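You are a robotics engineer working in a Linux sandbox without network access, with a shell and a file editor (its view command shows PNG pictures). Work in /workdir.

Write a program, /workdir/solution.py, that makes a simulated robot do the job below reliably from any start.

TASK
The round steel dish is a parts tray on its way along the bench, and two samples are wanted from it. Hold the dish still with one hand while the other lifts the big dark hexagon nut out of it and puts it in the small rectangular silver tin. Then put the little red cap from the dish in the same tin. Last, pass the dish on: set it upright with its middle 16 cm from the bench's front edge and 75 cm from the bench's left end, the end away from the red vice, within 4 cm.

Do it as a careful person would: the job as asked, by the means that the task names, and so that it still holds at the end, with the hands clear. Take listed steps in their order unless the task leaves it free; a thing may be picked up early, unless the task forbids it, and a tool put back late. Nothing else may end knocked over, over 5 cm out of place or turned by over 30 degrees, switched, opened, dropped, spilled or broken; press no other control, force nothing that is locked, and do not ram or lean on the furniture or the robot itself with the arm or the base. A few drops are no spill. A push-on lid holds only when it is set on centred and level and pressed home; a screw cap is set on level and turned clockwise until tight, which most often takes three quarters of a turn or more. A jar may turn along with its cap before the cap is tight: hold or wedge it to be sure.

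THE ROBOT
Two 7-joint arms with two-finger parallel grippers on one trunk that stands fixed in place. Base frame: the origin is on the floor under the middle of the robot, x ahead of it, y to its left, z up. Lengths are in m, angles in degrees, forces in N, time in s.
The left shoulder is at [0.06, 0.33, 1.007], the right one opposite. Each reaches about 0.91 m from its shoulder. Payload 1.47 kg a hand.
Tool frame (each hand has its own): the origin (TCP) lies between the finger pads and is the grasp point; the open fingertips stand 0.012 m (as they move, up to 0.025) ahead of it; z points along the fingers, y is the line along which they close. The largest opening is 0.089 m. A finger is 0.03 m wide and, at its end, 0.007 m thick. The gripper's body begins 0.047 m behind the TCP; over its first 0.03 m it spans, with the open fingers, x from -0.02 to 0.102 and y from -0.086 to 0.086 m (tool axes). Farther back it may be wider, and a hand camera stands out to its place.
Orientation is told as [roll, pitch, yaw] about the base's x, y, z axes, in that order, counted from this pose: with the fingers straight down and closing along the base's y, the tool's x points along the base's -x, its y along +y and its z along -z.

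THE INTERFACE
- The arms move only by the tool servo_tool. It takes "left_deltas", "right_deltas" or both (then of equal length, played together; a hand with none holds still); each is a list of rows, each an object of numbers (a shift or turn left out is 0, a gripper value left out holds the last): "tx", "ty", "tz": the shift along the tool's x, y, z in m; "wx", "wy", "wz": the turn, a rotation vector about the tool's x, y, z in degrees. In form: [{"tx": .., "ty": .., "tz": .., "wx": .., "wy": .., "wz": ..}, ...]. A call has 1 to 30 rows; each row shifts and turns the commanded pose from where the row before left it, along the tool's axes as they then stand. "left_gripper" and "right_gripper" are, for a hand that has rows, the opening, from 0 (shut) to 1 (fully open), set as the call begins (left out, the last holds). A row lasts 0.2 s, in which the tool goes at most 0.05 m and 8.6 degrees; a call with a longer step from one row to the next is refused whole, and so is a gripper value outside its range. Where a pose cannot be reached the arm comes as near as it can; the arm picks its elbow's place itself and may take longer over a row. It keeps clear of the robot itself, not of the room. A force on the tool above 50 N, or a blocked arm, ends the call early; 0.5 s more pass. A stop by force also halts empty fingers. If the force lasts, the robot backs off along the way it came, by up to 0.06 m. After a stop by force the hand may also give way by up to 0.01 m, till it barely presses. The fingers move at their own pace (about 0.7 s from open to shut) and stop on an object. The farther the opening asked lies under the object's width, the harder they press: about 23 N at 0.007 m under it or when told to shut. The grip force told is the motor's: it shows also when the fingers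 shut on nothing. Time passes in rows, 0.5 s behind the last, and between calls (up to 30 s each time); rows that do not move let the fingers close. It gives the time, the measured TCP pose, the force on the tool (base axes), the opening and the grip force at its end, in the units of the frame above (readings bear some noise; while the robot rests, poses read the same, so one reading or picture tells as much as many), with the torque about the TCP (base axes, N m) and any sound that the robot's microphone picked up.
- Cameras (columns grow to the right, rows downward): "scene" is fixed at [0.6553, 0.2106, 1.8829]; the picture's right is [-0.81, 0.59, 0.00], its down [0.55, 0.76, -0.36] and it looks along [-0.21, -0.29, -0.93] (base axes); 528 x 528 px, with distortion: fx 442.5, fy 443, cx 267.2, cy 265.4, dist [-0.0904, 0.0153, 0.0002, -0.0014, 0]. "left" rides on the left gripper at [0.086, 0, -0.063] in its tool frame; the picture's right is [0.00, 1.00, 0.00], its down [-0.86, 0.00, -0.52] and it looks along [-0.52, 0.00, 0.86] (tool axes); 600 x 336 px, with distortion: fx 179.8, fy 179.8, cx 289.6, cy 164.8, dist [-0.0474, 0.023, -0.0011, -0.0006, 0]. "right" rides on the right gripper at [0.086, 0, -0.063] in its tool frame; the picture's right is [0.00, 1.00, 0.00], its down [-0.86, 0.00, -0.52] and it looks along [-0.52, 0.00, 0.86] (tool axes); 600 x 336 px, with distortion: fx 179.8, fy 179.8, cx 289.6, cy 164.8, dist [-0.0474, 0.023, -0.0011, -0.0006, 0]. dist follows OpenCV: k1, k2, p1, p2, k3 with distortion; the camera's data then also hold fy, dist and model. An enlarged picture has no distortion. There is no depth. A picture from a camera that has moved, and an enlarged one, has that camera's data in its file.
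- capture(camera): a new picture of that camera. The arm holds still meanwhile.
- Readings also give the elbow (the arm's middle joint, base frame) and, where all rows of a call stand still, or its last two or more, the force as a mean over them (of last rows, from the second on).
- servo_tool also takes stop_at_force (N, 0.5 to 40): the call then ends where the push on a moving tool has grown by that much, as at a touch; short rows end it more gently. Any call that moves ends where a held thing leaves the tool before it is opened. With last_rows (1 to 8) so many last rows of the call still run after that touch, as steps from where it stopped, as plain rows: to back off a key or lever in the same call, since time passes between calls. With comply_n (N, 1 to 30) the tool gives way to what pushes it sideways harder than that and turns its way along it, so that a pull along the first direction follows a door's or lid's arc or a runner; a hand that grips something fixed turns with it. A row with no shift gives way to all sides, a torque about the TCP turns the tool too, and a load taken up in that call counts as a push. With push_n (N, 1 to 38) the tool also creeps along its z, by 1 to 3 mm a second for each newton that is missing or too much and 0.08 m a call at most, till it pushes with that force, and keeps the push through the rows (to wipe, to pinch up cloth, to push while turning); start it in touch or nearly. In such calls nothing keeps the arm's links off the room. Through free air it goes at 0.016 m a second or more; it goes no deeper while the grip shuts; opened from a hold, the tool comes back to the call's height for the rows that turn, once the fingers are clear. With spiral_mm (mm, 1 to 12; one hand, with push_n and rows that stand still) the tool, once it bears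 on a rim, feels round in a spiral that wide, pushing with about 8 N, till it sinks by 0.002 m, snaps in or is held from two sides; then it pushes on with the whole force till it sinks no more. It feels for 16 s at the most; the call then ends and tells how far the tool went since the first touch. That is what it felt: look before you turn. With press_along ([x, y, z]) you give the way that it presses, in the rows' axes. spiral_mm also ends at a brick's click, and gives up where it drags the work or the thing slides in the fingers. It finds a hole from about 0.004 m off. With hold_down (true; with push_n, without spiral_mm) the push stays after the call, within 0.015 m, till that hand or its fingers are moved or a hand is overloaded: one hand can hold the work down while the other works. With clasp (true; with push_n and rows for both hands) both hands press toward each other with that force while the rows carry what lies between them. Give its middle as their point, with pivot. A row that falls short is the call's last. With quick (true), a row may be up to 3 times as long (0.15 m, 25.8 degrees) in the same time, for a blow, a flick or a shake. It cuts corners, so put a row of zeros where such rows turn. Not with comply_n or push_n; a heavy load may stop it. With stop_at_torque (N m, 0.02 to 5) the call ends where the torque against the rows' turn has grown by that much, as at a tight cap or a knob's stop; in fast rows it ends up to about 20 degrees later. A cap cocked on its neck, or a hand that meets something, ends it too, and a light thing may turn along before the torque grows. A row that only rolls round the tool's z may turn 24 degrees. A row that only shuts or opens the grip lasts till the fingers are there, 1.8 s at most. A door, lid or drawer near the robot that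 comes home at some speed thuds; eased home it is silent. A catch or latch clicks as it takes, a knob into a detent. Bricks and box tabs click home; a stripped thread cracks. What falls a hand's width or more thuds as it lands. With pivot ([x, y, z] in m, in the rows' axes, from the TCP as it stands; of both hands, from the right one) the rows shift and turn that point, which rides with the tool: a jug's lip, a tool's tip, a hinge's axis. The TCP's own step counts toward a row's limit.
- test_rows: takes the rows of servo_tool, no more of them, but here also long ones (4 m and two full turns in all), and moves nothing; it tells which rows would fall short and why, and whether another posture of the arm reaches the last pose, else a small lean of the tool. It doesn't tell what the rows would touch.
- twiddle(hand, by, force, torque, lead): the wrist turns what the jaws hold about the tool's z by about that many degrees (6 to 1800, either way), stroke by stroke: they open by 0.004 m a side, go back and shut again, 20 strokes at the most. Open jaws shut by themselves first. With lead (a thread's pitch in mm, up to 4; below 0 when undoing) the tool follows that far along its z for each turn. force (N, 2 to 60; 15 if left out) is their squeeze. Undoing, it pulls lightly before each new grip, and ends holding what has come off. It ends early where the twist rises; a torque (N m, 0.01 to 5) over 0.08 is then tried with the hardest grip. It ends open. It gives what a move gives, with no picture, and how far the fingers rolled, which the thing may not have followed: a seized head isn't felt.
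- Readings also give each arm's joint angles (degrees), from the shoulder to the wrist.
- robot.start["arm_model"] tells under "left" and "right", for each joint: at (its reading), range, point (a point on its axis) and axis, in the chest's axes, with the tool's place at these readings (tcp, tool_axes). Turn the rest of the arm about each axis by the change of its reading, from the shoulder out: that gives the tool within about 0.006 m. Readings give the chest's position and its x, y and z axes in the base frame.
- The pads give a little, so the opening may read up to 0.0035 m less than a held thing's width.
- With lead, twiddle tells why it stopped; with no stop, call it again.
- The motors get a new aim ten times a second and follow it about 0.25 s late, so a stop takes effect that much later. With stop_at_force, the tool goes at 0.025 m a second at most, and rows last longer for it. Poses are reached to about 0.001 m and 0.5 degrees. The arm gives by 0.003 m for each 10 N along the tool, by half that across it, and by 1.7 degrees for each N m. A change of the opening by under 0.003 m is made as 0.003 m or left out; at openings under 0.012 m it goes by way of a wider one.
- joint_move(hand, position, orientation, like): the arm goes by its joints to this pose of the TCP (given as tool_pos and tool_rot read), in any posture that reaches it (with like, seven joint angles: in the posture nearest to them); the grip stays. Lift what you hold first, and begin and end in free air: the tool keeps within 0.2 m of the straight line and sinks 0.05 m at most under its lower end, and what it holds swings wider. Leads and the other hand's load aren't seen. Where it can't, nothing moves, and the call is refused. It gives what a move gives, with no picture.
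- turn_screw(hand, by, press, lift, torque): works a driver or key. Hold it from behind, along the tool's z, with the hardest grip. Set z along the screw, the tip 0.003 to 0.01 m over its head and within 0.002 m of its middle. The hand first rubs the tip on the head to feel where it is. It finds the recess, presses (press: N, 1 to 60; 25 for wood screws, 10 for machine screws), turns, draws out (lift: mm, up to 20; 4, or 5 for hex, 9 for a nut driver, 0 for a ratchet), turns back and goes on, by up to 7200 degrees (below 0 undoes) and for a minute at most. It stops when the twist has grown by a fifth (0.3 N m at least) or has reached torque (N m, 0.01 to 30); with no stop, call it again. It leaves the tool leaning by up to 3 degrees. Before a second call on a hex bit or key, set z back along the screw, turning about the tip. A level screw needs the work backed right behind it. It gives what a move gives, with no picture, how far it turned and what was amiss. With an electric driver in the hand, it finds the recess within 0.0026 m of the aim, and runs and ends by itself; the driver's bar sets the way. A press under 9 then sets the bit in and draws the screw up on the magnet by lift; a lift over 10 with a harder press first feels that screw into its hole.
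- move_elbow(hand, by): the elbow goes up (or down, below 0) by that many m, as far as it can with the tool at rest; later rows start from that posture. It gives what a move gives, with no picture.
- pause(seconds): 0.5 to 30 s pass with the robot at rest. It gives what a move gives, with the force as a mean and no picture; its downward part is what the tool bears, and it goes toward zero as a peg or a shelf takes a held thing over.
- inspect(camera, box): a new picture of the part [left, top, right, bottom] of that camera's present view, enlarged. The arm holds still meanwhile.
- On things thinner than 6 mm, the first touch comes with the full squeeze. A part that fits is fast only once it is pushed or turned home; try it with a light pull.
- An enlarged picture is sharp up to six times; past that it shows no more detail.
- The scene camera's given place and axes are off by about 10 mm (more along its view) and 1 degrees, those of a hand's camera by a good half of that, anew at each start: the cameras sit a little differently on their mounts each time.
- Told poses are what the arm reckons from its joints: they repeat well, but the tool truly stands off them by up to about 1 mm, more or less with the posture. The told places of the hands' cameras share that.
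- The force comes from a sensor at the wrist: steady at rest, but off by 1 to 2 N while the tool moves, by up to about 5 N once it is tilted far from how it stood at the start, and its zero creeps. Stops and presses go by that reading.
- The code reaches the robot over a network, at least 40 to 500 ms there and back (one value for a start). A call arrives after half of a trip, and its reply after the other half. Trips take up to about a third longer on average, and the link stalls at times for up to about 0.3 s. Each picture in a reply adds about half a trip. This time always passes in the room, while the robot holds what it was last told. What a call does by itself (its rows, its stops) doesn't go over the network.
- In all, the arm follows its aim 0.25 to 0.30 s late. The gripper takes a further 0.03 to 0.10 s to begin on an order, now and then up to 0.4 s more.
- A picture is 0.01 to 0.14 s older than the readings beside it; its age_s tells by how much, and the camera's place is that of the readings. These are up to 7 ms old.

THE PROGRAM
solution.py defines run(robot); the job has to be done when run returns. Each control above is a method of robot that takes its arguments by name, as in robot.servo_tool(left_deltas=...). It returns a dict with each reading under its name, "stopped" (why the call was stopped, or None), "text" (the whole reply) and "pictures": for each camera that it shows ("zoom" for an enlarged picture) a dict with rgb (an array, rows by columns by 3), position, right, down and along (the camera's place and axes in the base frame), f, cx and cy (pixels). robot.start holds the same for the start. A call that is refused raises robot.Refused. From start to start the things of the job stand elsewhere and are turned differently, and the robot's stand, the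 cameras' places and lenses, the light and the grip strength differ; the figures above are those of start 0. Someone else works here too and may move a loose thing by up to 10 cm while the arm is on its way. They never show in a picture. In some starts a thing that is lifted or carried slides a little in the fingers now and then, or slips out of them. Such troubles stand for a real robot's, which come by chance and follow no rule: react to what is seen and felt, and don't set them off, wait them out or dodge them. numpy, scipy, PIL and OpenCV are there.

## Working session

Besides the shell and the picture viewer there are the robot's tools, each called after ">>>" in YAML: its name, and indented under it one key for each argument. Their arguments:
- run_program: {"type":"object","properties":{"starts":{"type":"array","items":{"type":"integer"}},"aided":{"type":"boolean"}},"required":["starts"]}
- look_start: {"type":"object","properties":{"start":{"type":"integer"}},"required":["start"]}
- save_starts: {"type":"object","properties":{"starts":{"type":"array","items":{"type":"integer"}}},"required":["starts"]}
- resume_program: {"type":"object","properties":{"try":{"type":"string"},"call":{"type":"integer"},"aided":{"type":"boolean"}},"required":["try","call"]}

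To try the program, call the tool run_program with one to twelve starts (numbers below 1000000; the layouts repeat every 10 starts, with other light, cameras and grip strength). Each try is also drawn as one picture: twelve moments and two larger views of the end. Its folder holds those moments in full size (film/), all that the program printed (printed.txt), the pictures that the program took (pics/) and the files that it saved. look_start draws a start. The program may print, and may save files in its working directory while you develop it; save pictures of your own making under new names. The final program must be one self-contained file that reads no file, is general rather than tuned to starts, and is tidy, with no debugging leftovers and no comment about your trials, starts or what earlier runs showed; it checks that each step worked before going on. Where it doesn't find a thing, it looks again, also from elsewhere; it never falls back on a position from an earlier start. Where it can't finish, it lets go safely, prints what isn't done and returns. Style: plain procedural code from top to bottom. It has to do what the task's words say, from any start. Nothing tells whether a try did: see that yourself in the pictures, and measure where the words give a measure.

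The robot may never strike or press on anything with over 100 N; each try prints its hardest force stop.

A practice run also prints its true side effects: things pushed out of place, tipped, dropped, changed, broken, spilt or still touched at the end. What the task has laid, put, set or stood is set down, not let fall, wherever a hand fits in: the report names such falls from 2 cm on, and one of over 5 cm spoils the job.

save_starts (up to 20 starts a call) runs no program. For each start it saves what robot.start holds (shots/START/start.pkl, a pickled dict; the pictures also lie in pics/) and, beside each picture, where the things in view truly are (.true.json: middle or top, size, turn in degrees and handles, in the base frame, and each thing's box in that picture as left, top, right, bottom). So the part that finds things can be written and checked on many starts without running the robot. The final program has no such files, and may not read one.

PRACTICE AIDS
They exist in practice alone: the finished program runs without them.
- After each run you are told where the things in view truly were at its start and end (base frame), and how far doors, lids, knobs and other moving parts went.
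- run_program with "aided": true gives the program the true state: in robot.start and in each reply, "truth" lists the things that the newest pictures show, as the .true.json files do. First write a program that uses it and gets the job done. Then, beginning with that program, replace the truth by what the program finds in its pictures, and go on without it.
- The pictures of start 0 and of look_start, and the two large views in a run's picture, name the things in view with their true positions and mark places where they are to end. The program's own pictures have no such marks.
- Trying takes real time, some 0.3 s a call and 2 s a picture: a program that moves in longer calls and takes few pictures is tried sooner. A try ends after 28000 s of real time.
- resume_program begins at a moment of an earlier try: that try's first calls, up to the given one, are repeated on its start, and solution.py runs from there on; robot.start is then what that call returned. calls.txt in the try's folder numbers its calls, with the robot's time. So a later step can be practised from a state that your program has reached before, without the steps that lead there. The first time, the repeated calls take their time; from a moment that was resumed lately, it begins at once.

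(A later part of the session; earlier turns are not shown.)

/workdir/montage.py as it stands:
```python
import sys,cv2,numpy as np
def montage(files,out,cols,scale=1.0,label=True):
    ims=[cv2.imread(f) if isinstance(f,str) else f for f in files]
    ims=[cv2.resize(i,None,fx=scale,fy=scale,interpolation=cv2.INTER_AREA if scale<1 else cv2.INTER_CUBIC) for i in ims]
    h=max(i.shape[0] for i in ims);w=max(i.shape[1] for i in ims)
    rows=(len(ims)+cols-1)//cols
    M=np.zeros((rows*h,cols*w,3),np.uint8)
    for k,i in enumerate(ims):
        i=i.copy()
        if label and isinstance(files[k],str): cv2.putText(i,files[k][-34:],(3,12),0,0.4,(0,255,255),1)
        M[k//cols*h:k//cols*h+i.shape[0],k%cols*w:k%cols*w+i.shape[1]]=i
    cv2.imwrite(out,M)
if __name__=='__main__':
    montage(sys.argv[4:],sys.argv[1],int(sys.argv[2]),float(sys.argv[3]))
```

View /workdir/my/a.png

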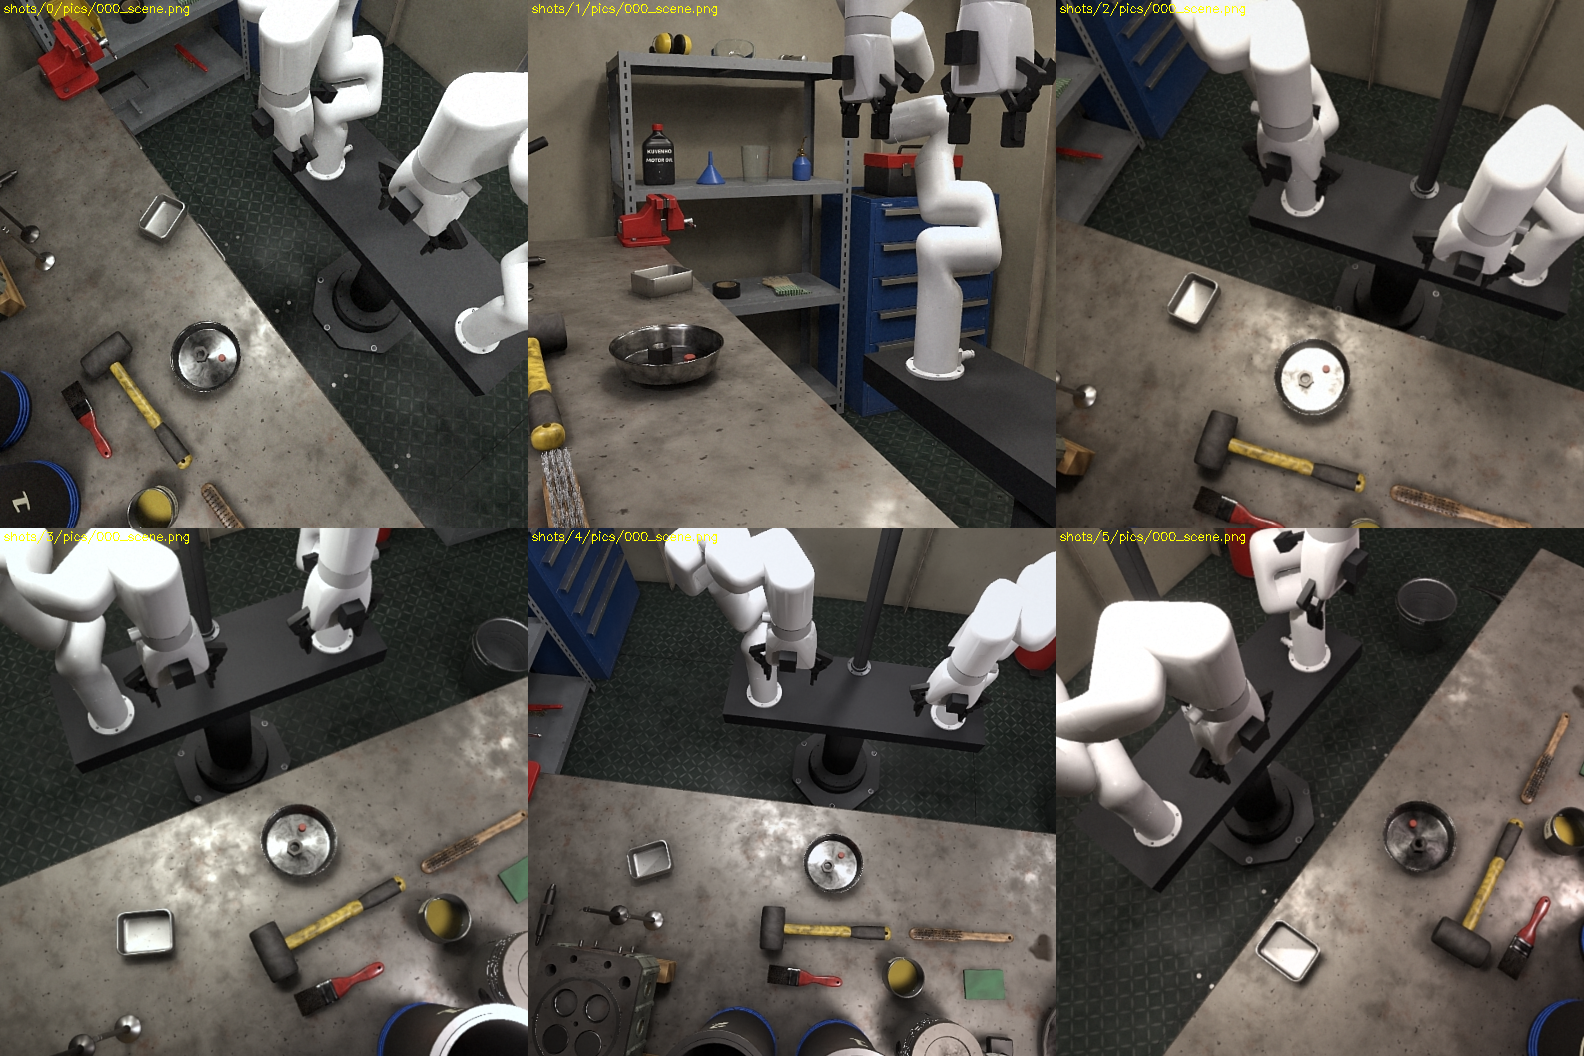

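View /workdir/my/b.png

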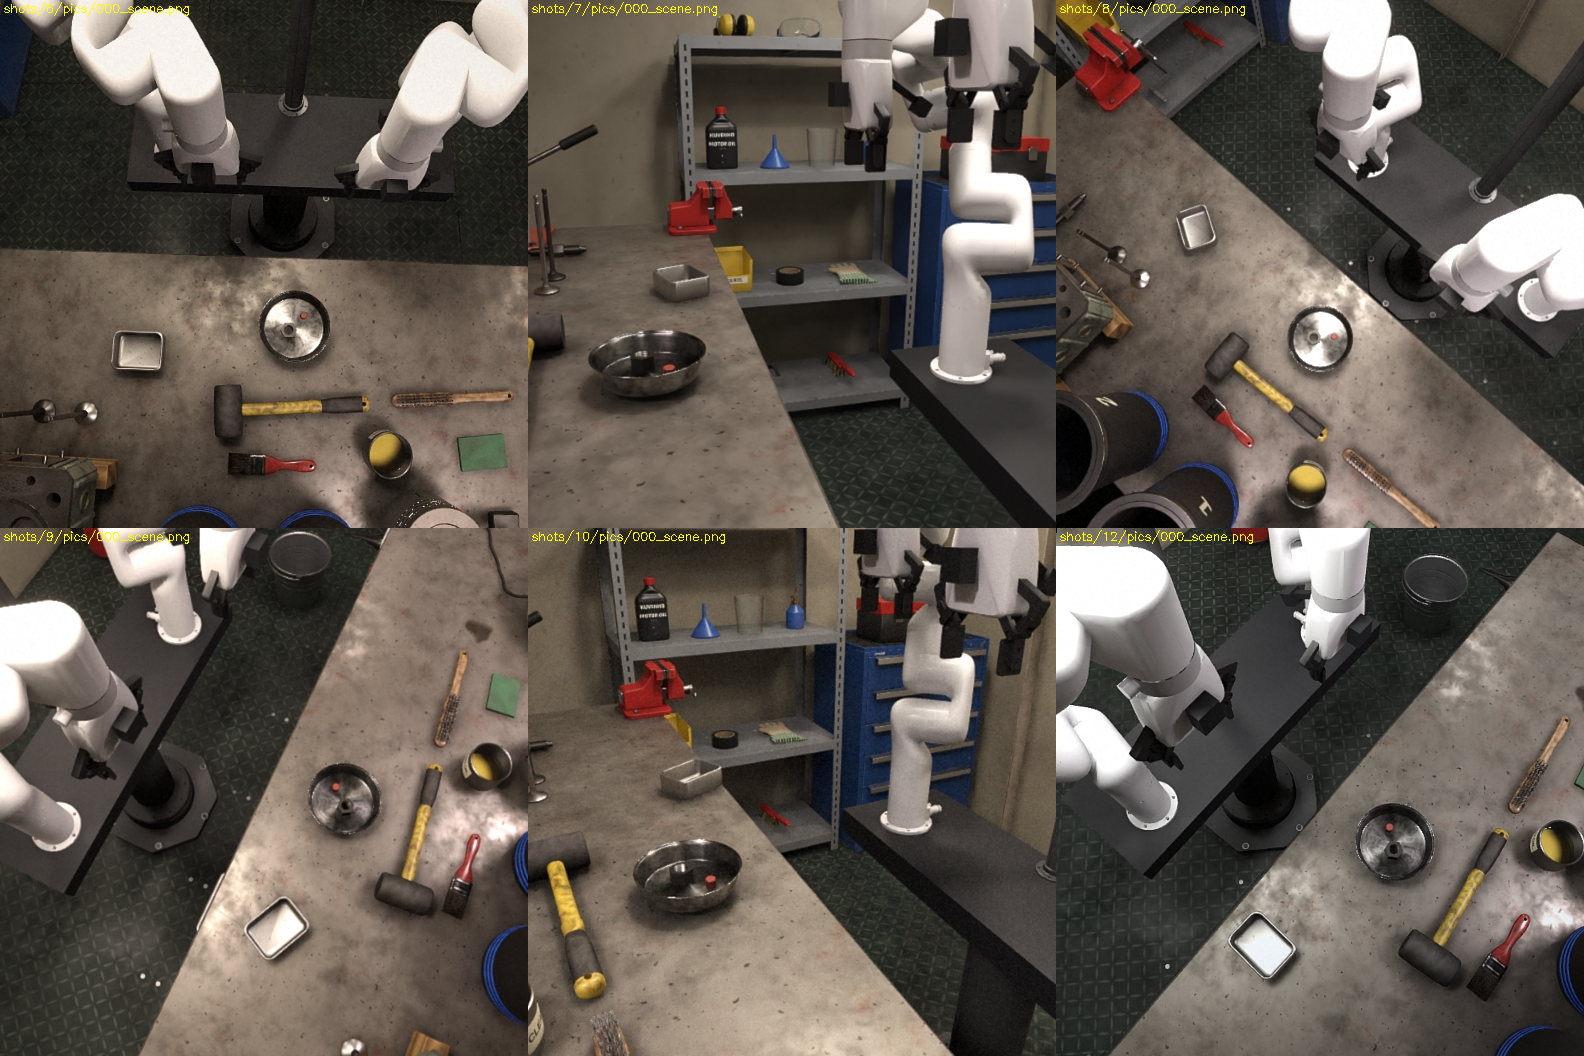

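View /workdir/my/c.png

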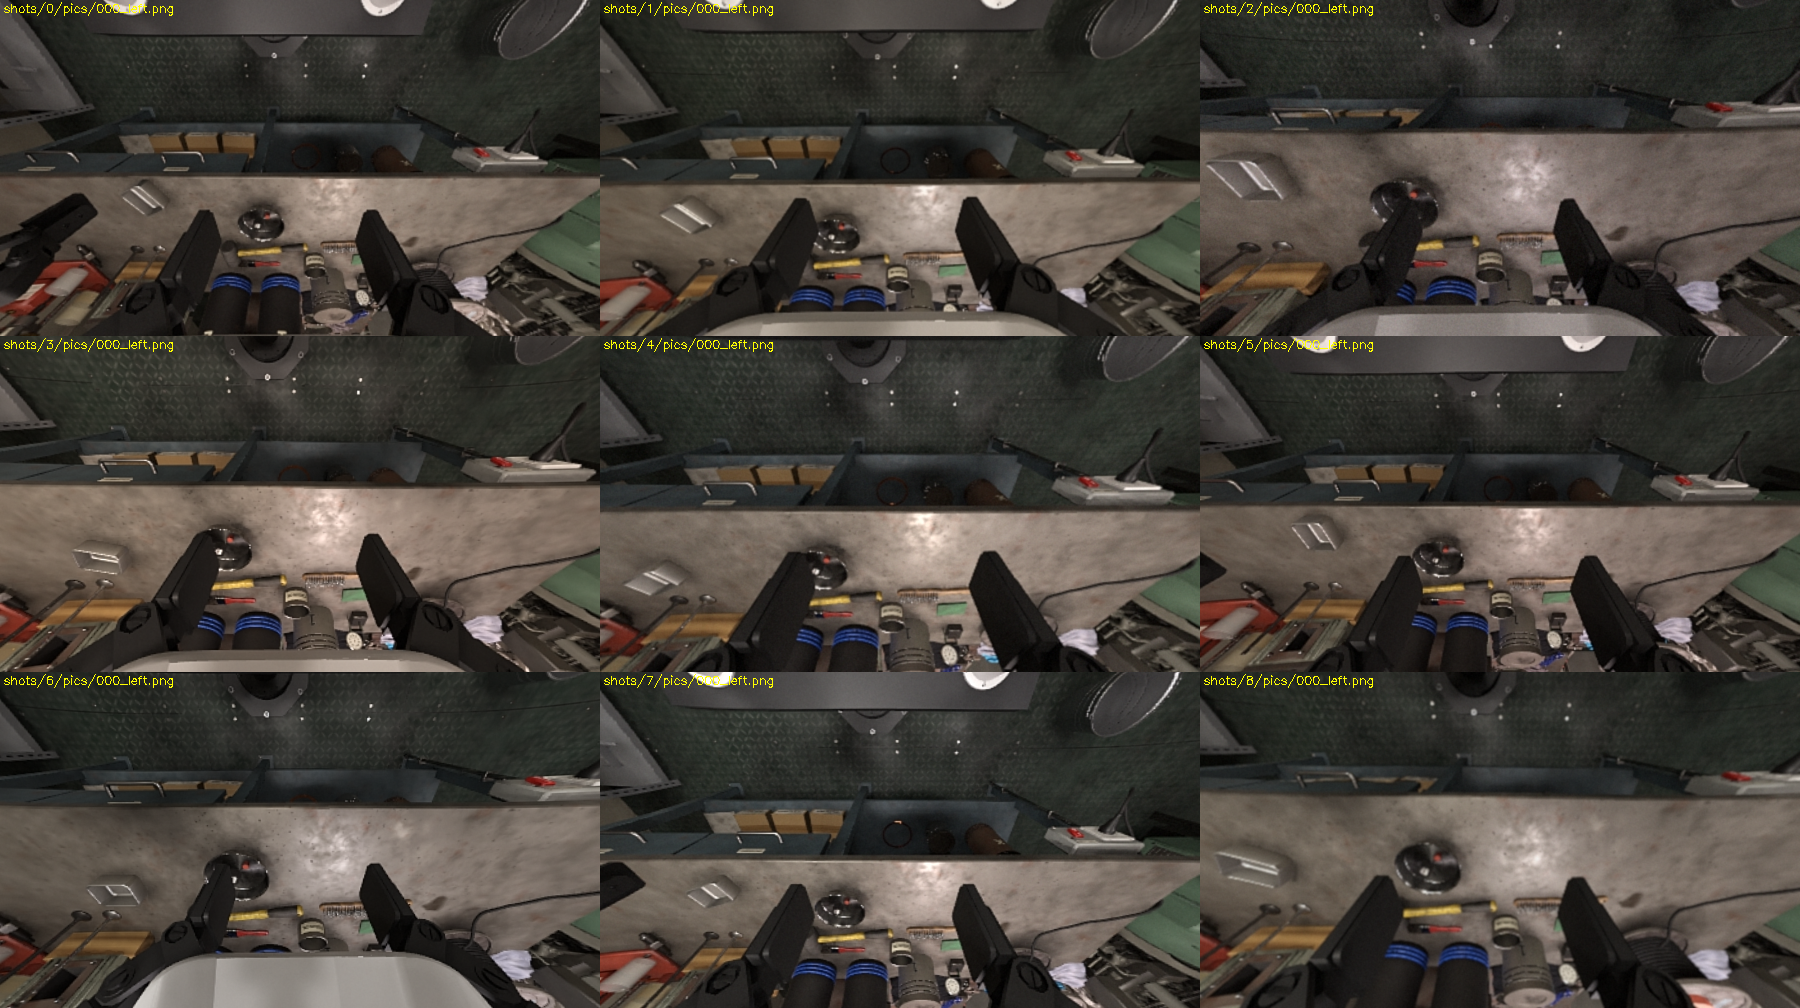

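```bash
cd /workdir; cat > lib0.py <<'E'
import pickle, time
import numpy as np, cv2
from scipy.spatial.transform import Rotation as Rot
R0=np.diag([-1.,1,-1])
S={}
def rpy(r,p,y): return Rot.from_euler('xyz',[r,p,y],degrees=True).as_matrix()@R0
def note(r):
    for k,v in r.items():
        if k not in('pictures',): S[k]=v
    return r
def pose(h): return np.array(S[h+'_tool_pos'],float), rpy(*S[h+'_tool_rot'])
def rows(p0,Ra,p1,Rb,n):
    rv=Rot.from_matrix(Ra.T@Rb).as_rotvec()/n
    out=[];R=Ra
    for i in range(n):
        t=R.T@(np.asarray(p1)-p0)/n
        w=np.degrees(rv)
        out.append(dict(tx=float(t[0]),ty=float(t[1]),tz=float(t[2]),wx=float(w[0]),wy=float(w[1]),wz=float(w[2])))
        R=R@Rot.from_rotvec(rv).as_matrix()
    return out
def move(robot,h,p,R=None,grip=None,step=0.04,turn=8,**kw):
    p0,Ra=pose(h)
    if R is None:R=Ra
    n=int(max(1,np.ceil(np.linalg.norm(p-p0)/step),np.ceil(np.degrees(Rot.from_matrix(Ra.T@R).magnitude())/turn)))
    n=min(n,30)
    a={h+'_deltas':rows(p0,Ra,p,R,n)}
    if grip is not None:a[h+'_gripper']=float(np.clip(grip/0.089,0,1))
    r=note(robot.servo_tool(**a,**kw))
    q,Rq=pose(h)
    print('move',h,np.round(p,4),'err',np.round((q-p)*1000,1),round(np.degrees(Rot.from_matrix(Rq.T@R).magnitude()),2),'F',S[h+'_wrist_force'],'T',S[h+'_wrist_torque'],'w',S[h+'_width'],S[h+'_gripper_force'],r['stopped'],list(r['pictures']),'t',S['time'])
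    return r
PICS=[]
def snap(robot,c,tag='',box=None):
    r=robot.capture(camera=c) if box is None else robot.inspect(camera=c,box=[int(b) for b in box])
    note(r)
    p=dict(list(r['pictures'].values())[0]);p['tag']=tag;p['cam']=c;p['S']={k:v for k,v in S.items() if k!='arm_model'}
    PICS.append(p);pickle.dump(PICS,open('pics.pkl','wb'))
    return r
def proj(p,X):
    d=np.asarray(X)-p['position'];z=d@p['along']
    return np.array([p['cx']+p['f']*(d@p['right'])/z,p['cy']+p['f']*(d@p['down'])/z])
def truth(r,name):
    for t in r['truth'] if isinstance(r['truth'],list) else r['truth']['things']:
        if t['name']==name:return t
E
cat lib0.py > solution.py; cat >> solution.py <<'E'
def run(robot):
    note(robot.start)
    print(robot.start['truth'])
    D=np.array(truth(robot.start,'steel parts dish')['centre']);T=np.array(truth(robot.start,'small rocker cover')['centre'])
    r=move(robot,'left',np.array([0.5,0.5,1.25]),rpy(0,0,45));print(r['text']);print(r.keys())
    r=snap(robot,'left');print(r['text']);print(r.keys())
    move(robot,'left',np.array([0.55,0.8,1.2]),rpy(0,0,90));snap(robot,'left')
    move(robot,'right',D+[-0.08,0,0.2],rpy(0,0,0));r=snap(robot,'right')
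    move(robot,'right',D+[-0.0,0,0.10],rpy(0,0,0));r=snap(robot,'right')
    p=r['pictures']['right'];u=proj(p,D)
    r=snap(robot,'right',box=[u[0]-100,u[1]-100,u[0]+100,u[1]+100]);print(r['text']);print({k:(v if k!='rgb' else v.shape) for k,v in r['pictures']['zoom'].items()})
    r=snap(robot,'right',box=[u[0]-50,u[1]-40,u[0]+50,u[1]+40]);print({k:(v if k!='rgb' else v.shape) for k,v in r['pictures']['zoom'].items()})
    r=snap(robot,'right',box=[0,0,600,336]);print({k:(v if k!='rgb' else v.shape) for k,v in r['pictures']['zoom'].items()})
    r=snap(robot,'scene');p=r['pictures']['scene'];u=proj(p,D)
    r=snap(robot,'scene',box=[u[0]-70,u[1]-70,u[0]+70,u[1]+70])
    u=proj(p,T)
    r=snap(robot,'scene',box=[u[0]-45,u[1]-45,u[0]+45,u[1]+45])
    move(robot,'right',D+[-0.0,0,0.10],rpy(0,0,90));r=snap(robot,'right');snap(robot,'scene')
    move(robot,'right',T+[-0.0,0,0.10],rpy(0,0,0));r=snap(robot,'right')
    p=r['pictures']['right'];u=proj(p,T)
    r=snap(robot,'right',box=[u[0]-100,u[1]-100,u[0]+100,u[1]+100])
E
```

```text
(no output)
```

>>> run_program:
  starts: [1]
  aided: true

```text
start 1: the program ran to its end; ended at 20 s after 20 calls; force stops 0; side effects: none; picture: runs/002_start1/film.png
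truly, at the start (base frame, m): steel parts dish middle [0.68, -0.1, 0.951], turned -90.0 degrees; head nut middle [0.688, -0.112, 0.954], turned -90.0 degrees; small rocker cover middle [0.609, -0.501, 0.95], turned 114.0 degrees; dust cap middle [0.655, -0.08, 0.951], turned -90.0 degrees; workbench front edge top [0.645, -0.05, 0.93], turned -90.0 degrees
truly, at the end (base frame, m): steel parts dish middle [0.68, -0.1, 0.951], turned -90.0 degrees; head nut middle [0.688, -0.112, 0.954], turned -90.0 degrees; small rocker cover middle [0.609, -0.501, 0.95], turned 114.0 degrees; dust cap middle [0.655, -0.08, 0.951], turned -90.0 degrees; workbench front edge top [0.645, -0.05, 0.93], turned -90.0 degrees; inlet valve middle [0.875, -0.53, 1.024], turned -90.0 degrees; spanner drawer middle [0.671, -0.385, 0.8], slid to 0.0 (shut 0.0, open 0.34); exhaust valve middle [0.875, -0.62, 1.024], turned -90.0 degrees; timber batten middle [0.985, -0.575, 0.967], turned -90.0 degrees; rubber mallet middle [0.845, -0.1, 0.959], turned -86.0 degrees; socket drawer middle [0.671, -0.835, 0.8], slid to 0.0 (shut 0.0, open 0.34); fuel injector middle [0.901, -0.805, 0.945], turned -90.0 degrees; lamp switch middle [0.506, 0.672, 0.801], turned to 12.0 degrees (shut -12.0, open 12.0)
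truly, parts that move: lamp switch turns from -12 (shut) to 12 (open) degrees: 12 at the start, 12 to 12 on the way, 12 at the end; spanner drawer slides from 0 (shut) to 340 (open) mm: 0 at the start, 0 to 0 on the way, 0 at the end; socket drawer slides from 0 (shut) to 340 (open) mm: 0 at the start, 0 to 0 on the way, 0 at the end
4.1, 50.4, 9.8, 116.3, -161.5]
left_elbow: [0.1818, 0.3549, 1.277]
right_tool_pos: [0.3134, -0.235, 1.2459]
right_tool_rot: [0.0, 0.0, 0.0]
right_wrist_force: [0.0, -0.3, 0.1]
right_wrist_torque: [0.04, -0.01, 0.0]
right_width: 0.0889
right_gripper_force: 0.0
right_joint angles: [69.0, -33.8, -24.7, 94.9, -15.0, 115.7, -138.5]
right_elbow: [0.0361, -0.4531, 1.2768]
left joints allow a turn about the tool's z of: [10.0, -350.0]
chest position: [-0.0001, 0.0, 1.007]
chest axes: [[1.0, 0.0, 0.0001], [0.0, 1.0, 0.0], [-0.0001, 0.0, 1.0]]
dict_keys(['stopped', 'text', 'time', 'left_tool_pos', 'left_tool_rot', 'left_wrist_force', 'left_wrist_torque', 'left_width', 'left_gripper_force', 'left_joint angles', 'left_elbow', 'right_tool_pos', 'right_tool_rot', 'right_wrist_force', 'right_wrist_torque', 'right_width', 'right_gripper_force', 'right_joint angles', 'right_elbow', "left joints allow a turn about the tool's z of", 'chest position', 'chest axes', 'truth', 'pictures'])
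taken
dict_keys(['stopped', 'text', 'taken', 'truth', 'pictures'])
move left [0.55 0.8  1.2 ] err [ -37.1 -222.1   36.2] 33.5 F [-0.1, -0.1, -0.5] T [0.02, -0.01, 0.0] w 0.0889 0.1 None [] t 5.0
move right [ 0.6   -0.1    1.151] err [-1.1  0.2  1.4] 0.14 F [-0.3, -0.1, 0.3] T [0.02, -0.04, 0.0] w 0.0889 0.0 None [] t 8.6
move right [ 0.68  -0.1    1.051] err [-8.   0.2  6.9] 0.54 F [0.1, -0.1, 0.1] T [0.02, 0.0, 0.0] w 0.0889 0.0 None [] t 10.8
1.62 times; it has an f, cx and cy of its own
{'position': array([ 0.5862, -0.1009,  1.1205]), 'right': array([-0.0057,  1.    ,  0.0021]), 'down': array([0.8525, 0.0038, 0.5227]), 'along': array([ 0.5226,  0.0049, -0.8525]), 'f': 292.1, 'cx': 300.6, 'cy': 178.5, 'age_s': 0.042, 'rgb': (332, 600, 3)}
{'position': array([ 0.586 , -0.1008,  1.1202]), 'right': array([-0.0054,  1.    ,  0.002 ]), 'down': array([0.8528, 0.0035, 0.5221]), 'along': array([ 0.5221,  0.0046, -0.8528]), 'f': 742.1, 'cx': 302.3, 'cy': 198.1, 'age_s': 0.026, 'rgb': (332, 600, 3)}
{'position': array([ 0.586 , -0.1007,  1.1202]), 'right': array([-0.0056,  1.    ,  0.002 ]), 'down': array([0.8527, 0.0037, 0.5222]), 'along': array([ 0.5222,  0.0047, -0.8528]), 'f': 173.3, 'cx': 292.2, 'cy': 162.2, 'age_s': 0.042, 'rgb': (332, 600, 3)}
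move right [ 0.68  -0.1    1.051] err [-7.1 -0.4  4.5] 63.6 F [0.3, 0.1, -0.2] T [-0.01, 0.04, 0.0] w 0.0889 0.0 None [] t 14.6
move right [ 0.609 -0.501  1.05 ] err [ 1.2  0.9 -0.3] 0.37 F [0.0, 0.0, 0.3] T [0.01, -0.01, 0.0] w 0.0889 0.0 None [] t 18.9
```

```bash
cd /workdir; ls runs/002_start1 runs/002_start1/*/; cat runs/002_start1/printed.txt | cut -c1-300 | head -30; cat runs/002_start1/calls.txt | cut -c1-200; python3 montage.py my/a.png 3 1 runs/002_start1/pics/*.png
```

```text
runs/002_start1:
calls.txt
film
film.png
pics
pics.pkl
printed.txt
solution.py

runs/002_start1/film/:
00_0s.png
01_0s.png
02_5s.png
03_5s.png
04_11s.png
05_11s.png
06_12s.png
07_12s.png
08_15s.png
09_15s.png
10_20s.png
11_20s.png

runs/002_start1/pics/:
000_left.json
000_left.png
000_right.json
000_right.png
000_scene.json
000_scene.png
002_left.json
002_left.png
004_left.json
004_left.png
007_right.json
007_right.png
010_right.json
010_right.png
011_zoom.json
011_zoom.png
012_zoom.json
012_zoom.png
013_zoom.json
013_zoom.png
014_scene.json
014_scene.png
015_zoom.json
015_zoom.png
016_zoom.json
016_zoom.png
018_right.json
018_right.png
019_scene.json
019_scene.png
021_right.json
021_right.png
022_zoom.json
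022_zoom.png
[{'name': 'steel parts dish', 'centre': [0.68, -0.1, 0.951], 'size': [0.15, 0.146, 0.042], 'yaw': -90.0, 'tilt': 0, 'foot_top_z': [0.93, 0.972]}, {'name': 'head nut', 'centre': [0.688, -0.112, 0.954], 'size': [0.035, 0.03, 0.02], 'yaw': -90.0, 'tilt': 0, 'foot_top_z': [0.944, 0.964]}, {'name': 'smal
move left [0.5  0.5  1.25] err [ 0.  -0.7  0. ] 0.14 F [-0.1, -0.1, 0.0] T [0.01, 0.0, 0.01] w 0.0889 0.0 None [] t 3.1
time: 3.1
left_tool_pos: [0.5, 0.4993, 1.25]
left_tool_rot: [0.0, 0.1, 45.1]
left_wrist_force: [-0.1, -0.1, 0.0]
left_wrist_torque: [0.01, 0.0, 0.01]
left_width: 0.0889
left_gripper_force: 0.0
left_joint angles: [2.2, 15.6, -34.1, 50.4, 9.8, 116.3, -161.5]
left_elbow: [0.1818, 0.3549, 1.277]
right_tool_pos: [0.3134, -0.235, 1.2459]
right_tool_rot: [0.0, 0.0, 0.0]
right_wrist_force: [0.0, -0.3, 0.1]
right_wrist_torque: [0.04, -0.01, 0.0]
right_width: 0.0889
right_gripper_force: 0.0
right_joint angles: [69.0, -33.8, -24.7, 94.9, -15.0, 115.7, -138.5]
right_elbow: [0.0361, -0.4531, 1.2768]
left joints allow a turn about the tool's z of: [10.0, -350.0]
chest position: [-0.0001, 0.0, 1.007]
chest axes: [[1.0, 0.0, 0.0001], [0.0, 1.0, 0.0], [-0.0001, 0.0, 1.0]]
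dict_keys(['stopped', 'text', 'time', 'left_tool_pos', 'left_tool_rot', 'left_wrist_force', 'left_wrist_torque', 'left_width', 'left_gripper_force', 'left_joint angles', 'left_elbow', 'right_tool_pos', 'right_tool_rot', 'right_wrist_force', 'right_wrist_torque', 'right_width', 'right_gripper_force',
taken
dict_keys(['stopped', 'text', 'taken', 'truth', 'pictures'])
move left [0.55 0.8  1.2 ] err [ -37.1 -222.1   36.2] 33.5 F [-0.1, -0.1, -0.5] T [0.02, -0.01, 0.0] w 0.0889 0.1 None [] t 5.0
move right [ 0.6   -0.1    1.151] err [-1.1  0.2  1.4] 0.14 F [-0.3, -0.1, 0.3] T [0.02, -0.04, 0.0] w 0.0889 0.0 None [] t 8.6
move right [ 0.68  -0.1    1.051] err [-8.   0.2  6.9] 0.54 F [0.1, -0.1, 0.1] T [0.02, 0.0, 0.0] w 0.0889 0.0 None [] t 10.8
1.62 times; it has an f, cx and cy of its own
{'position': array([ 0.5862, -0.1009,  1.1205]), 'right': array([-0.0057,  1.    ,  0.0021]), 'down': array([0.8525, 0.0038, 0.5227]), 'along': array([ 0.5226,  0.0049, -0.8525]), 'f': 292.1, 'cx': 300.6, 'cy': 178.5, 'age_s': 0.042, 'rgb': (332, 600, 3)}
1 3.1 s servo_tool
2 3.2 s capture
3 5.0 s servo_tool
4 5.2 s capture
5 8.6 s servo_tool
6 8.8 s capture
7 10.8 s servo_tool
8 11.0 s capture
9 11.2 s inspect
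10 11.5 s inspect
11 11.7 s inspect
12 12.0 s capture
13 12.2 s inspect
14 12.5 s inspect
15 14.6 s servo_tool
16 14.8 s capture
17 15.0 s capture
18 18.9 s servo_tool
19 19.1 s capture
20 19.4 s inspect
```

View /workdir/my/a.png

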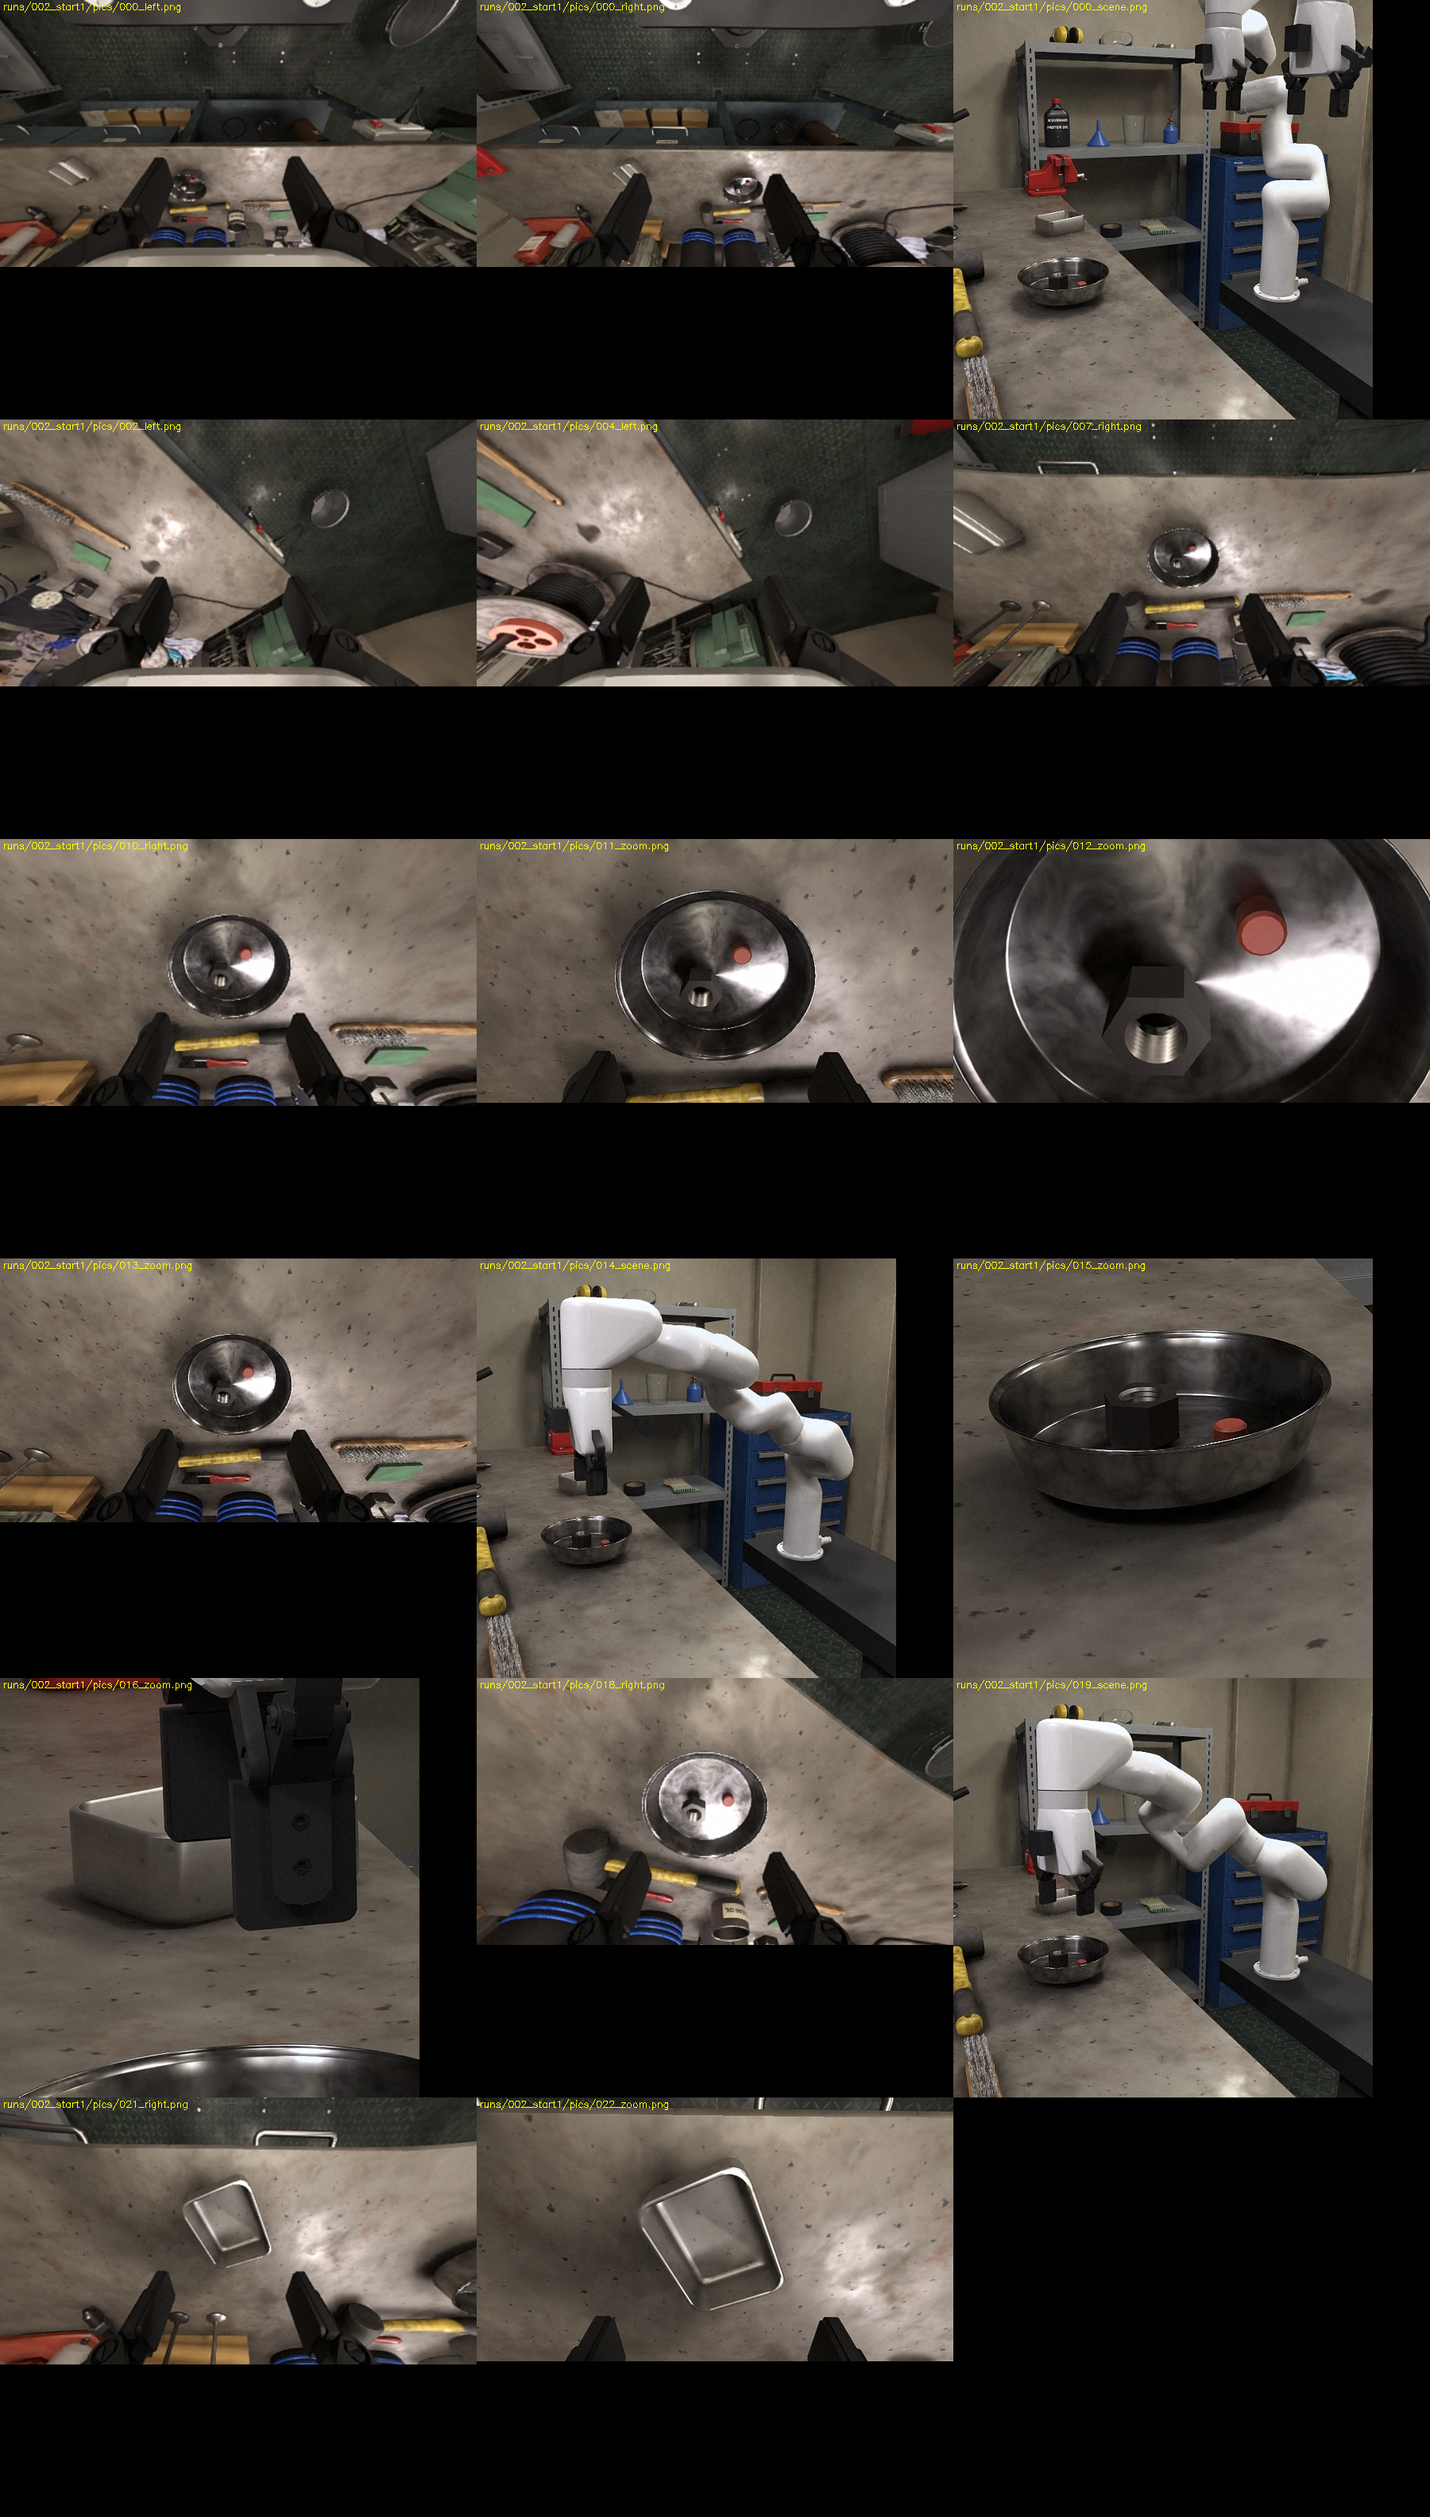

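View /workdir/runs/002_start1/film.png

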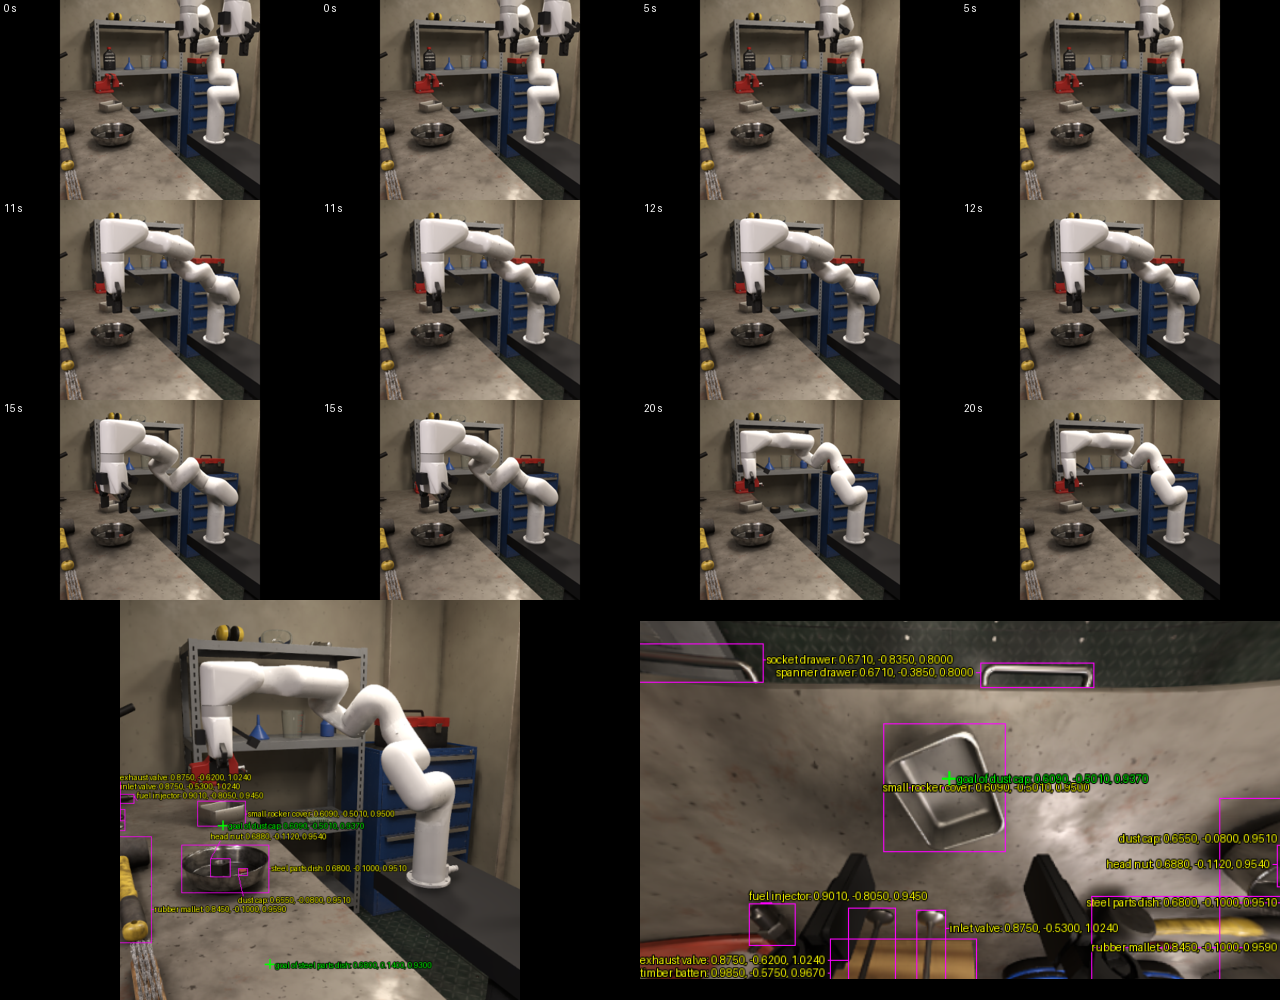

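```bash
cd /workdir; cat lib0.py > solution.py; cat >> solution.py <<'E'
def run(robot):
    note(robot.start)
    p=robot.start['pictures']['scene']
    P=np.array([0.52,0.0,1.14])
    d=p['position']-P; a=np.degrees(np.arctan2(d[1],d[0]))
    u=proj(p,P+[0,0,0.11]);b=[u[0]-115,u[1]-115,u[0]+115,u[1]+115]
    move(robot,'left',P,rpy(0,0,a));snap(robot,'scene',box=b)
    move(robot,'left',P,rpy(0,0,a),grip=0.045);snap(robot,'scene',box=b)
    move(robot,'left',P,rpy(0,0,a),grip=0.0);snap(robot,'scene',box=b)
    move(robot,'left',P,rpy(0,0,a+90),grip=0.0);snap(robot,'scene',box=b)
    move(robot,'left',P,rpy(0,0,a+180),grip=0.025);snap(robot,'scene',box=b)
    r=robot.test_rows(left_deltas=[dict(tx=0.3)]);print(r)
    r=robot.test_rows(left_deltas=[dict(tz=0.03)]);print(r)
    r=robot.test_rows(right_deltas=[dict(tx=-0.1,ty=0.1,tz=0.05),dict(tx=-0.1,ty=0.1,tz=0.05)]);print(r)
E
```

```text
(no output)
```

>>> run_program:
  starts: [1]
  aided: true

```text
start 1: the program ran to its end; ended at 13 s after 13 calls; force stops 0; side effects: none; picture: runs/003_start1/film.png
truly, at the start (base frame, m): steel parts dish middle [0.68, -0.1, 0.951], turned -90.0 degrees; head nut middle [0.688, -0.112, 0.954], turned -90.0 degrees; small rocker cover middle [0.609, -0.501, 0.95], turned 114.0 degrees; dust cap middle [0.655, -0.08, 0.951], turned -90.0 degrees; workbench front edge top [0.645, -0.05, 0.93], turned -90.0 degrees
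truly, at the end (base frame, m): steel parts dish middle [0.68, -0.1, 0.951], turned -90.0 degrees; head nut middle [0.688, -0.112, 0.954], turned -90.0 degrees; small rocker cover middle [0.609, -0.501, 0.95], turned 114.0 degrees; dust cap middle [0.655, -0.08, 0.951], turned -90.0 degrees; workbench front edge top [0.645, -0.05, 0.93], turned -90.0 degrees; wire brush middle [0.821, 0.24, 0.948], turned -87.0 degrees; rubber mallet middle [0.845, -0.1, 0.959], turned -86.0 degrees
: 0, 'foot_top_z': [0.93, 0.972]}, {'name': 'head nut', 'centre': [0.688, -0.112, 0.954], 'size': [0.035, 0.03, 0.02], 'yaw': -90.0, 'tilt': 0, 'foot_top_z': [0.944, 0.964]}, {'name': 'small rocker cover', 'centre': [0.609, -0.501, 0.95], 'size': [0.08, 0.105, 0.04], 'yaw': 114.0, 'tilt': 0, 'foot_top_z': [0.93, 0.97]}, {'name': 'dust cap', 'centre': [0.655, -0.08, 0.951], 'size': [0.015, 0.015, 0.013], 'yaw': -90.0, 'tilt': 0, 'foot_top_z': [0.944, 0.957]}, {'name': 'workbench front edge', 'top': [0.645, -0.05, 0.93], 'size': [1.4, 0.24], 'yaw': -90.0}, {'name': 'wire brush', 'centre': [0.821, 0.24, 0.948], 'size': [0.266, 0.03, 0.04], 'yaw': -87.0, 'tilt': 178, 'foot_top_z': [0.925, 0.971], 'handles': [[0.816, 0.316, 0.936]]}, {'name': 'rubber mallet', 'centre': [0.845, -0.1, 0.959], 'size': [0.319, 0.101, 0.058], 'yaw': -86.0, 'tilt': 0, 'foot_top_z': [0.93, 0.988], 'handles': [[0.838, 0.0, 0.945]]}], 'pictures': {}}
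{'stopped': None, 'text': 'right hand would fall short: row 2 (row 2: the arm would meet the other arm; short by 0.052 m and 0.0 degrees; no clear posture reaches the last pose from here; it does with the tool turned by [15.0, 0.0, 0.0] degrees about the base axes)', 'right hand would fall short': 'row 2 (row 2: the arm would meet the other arm; short by 0.052 m and 0.0 degrees; no clear posture reaches the last pose from here; it does with the tool turned by [15.0, 0.0, 0.0] degrees about the base axes)', 'truth': [{'name': 'steel parts dish', 'centre': [0.68, -0.1, 0.951], 'size': [0.15, 0.146, 0.042], 'yaw': -90.0, 'tilt': 0, 'foot_top_z': [0.93, 0.972]}, {'name': 'head nut', 'centre': [0.688, -0.112, 0.954], 'size': [0.035, 0.03, 0.02], 'yaw': -90.0, 'tilt': 0, 'foot_top_z': [0.944, 0.964]}, {'name': 'small rocker cover', 'centre': [0.609, -0.501, 0.95], 'size': [0.08, 0.105, 0.04], 'yaw': 114.0, 'tilt': 0, 'foot_top_z': [0.93, 0.97]}, {'name': 'dust cap', 'centre': [0.655, -0.08, 0.951], 'size': [0.015, 0.015, 0.013], 'yaw': -90.0, 'tilt': 0, 'foot_top_z': [0.944, 0.957]}, {'name': 'workbench front edge', 'top': [0.645, -0.05, 0.93], 'size': [1.4, 0.24], 'yaw': -90.0}, {'name': 'wire brush', 'centre': [0.821, 0.24, 0.948], 'size': [0.266, 0.03, 0.04], 'yaw': -87.0, 'tilt': 178, 'foot_top_z': [0.925, 0.971], 'handles': [[0.816, 0.316, 0.936]]}, {'name': 'rubber mallet', 'centre': [0.845, -0.1, 0.959], 'size': [0.319, 0.101, 0.058], 'yaw': -86.0, 'tilt': 0, 'foot_top_z': [0.93, 0.988], 'handles': [[0.838, 0.0, 0.945]]}], 'pictures': {}}
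```

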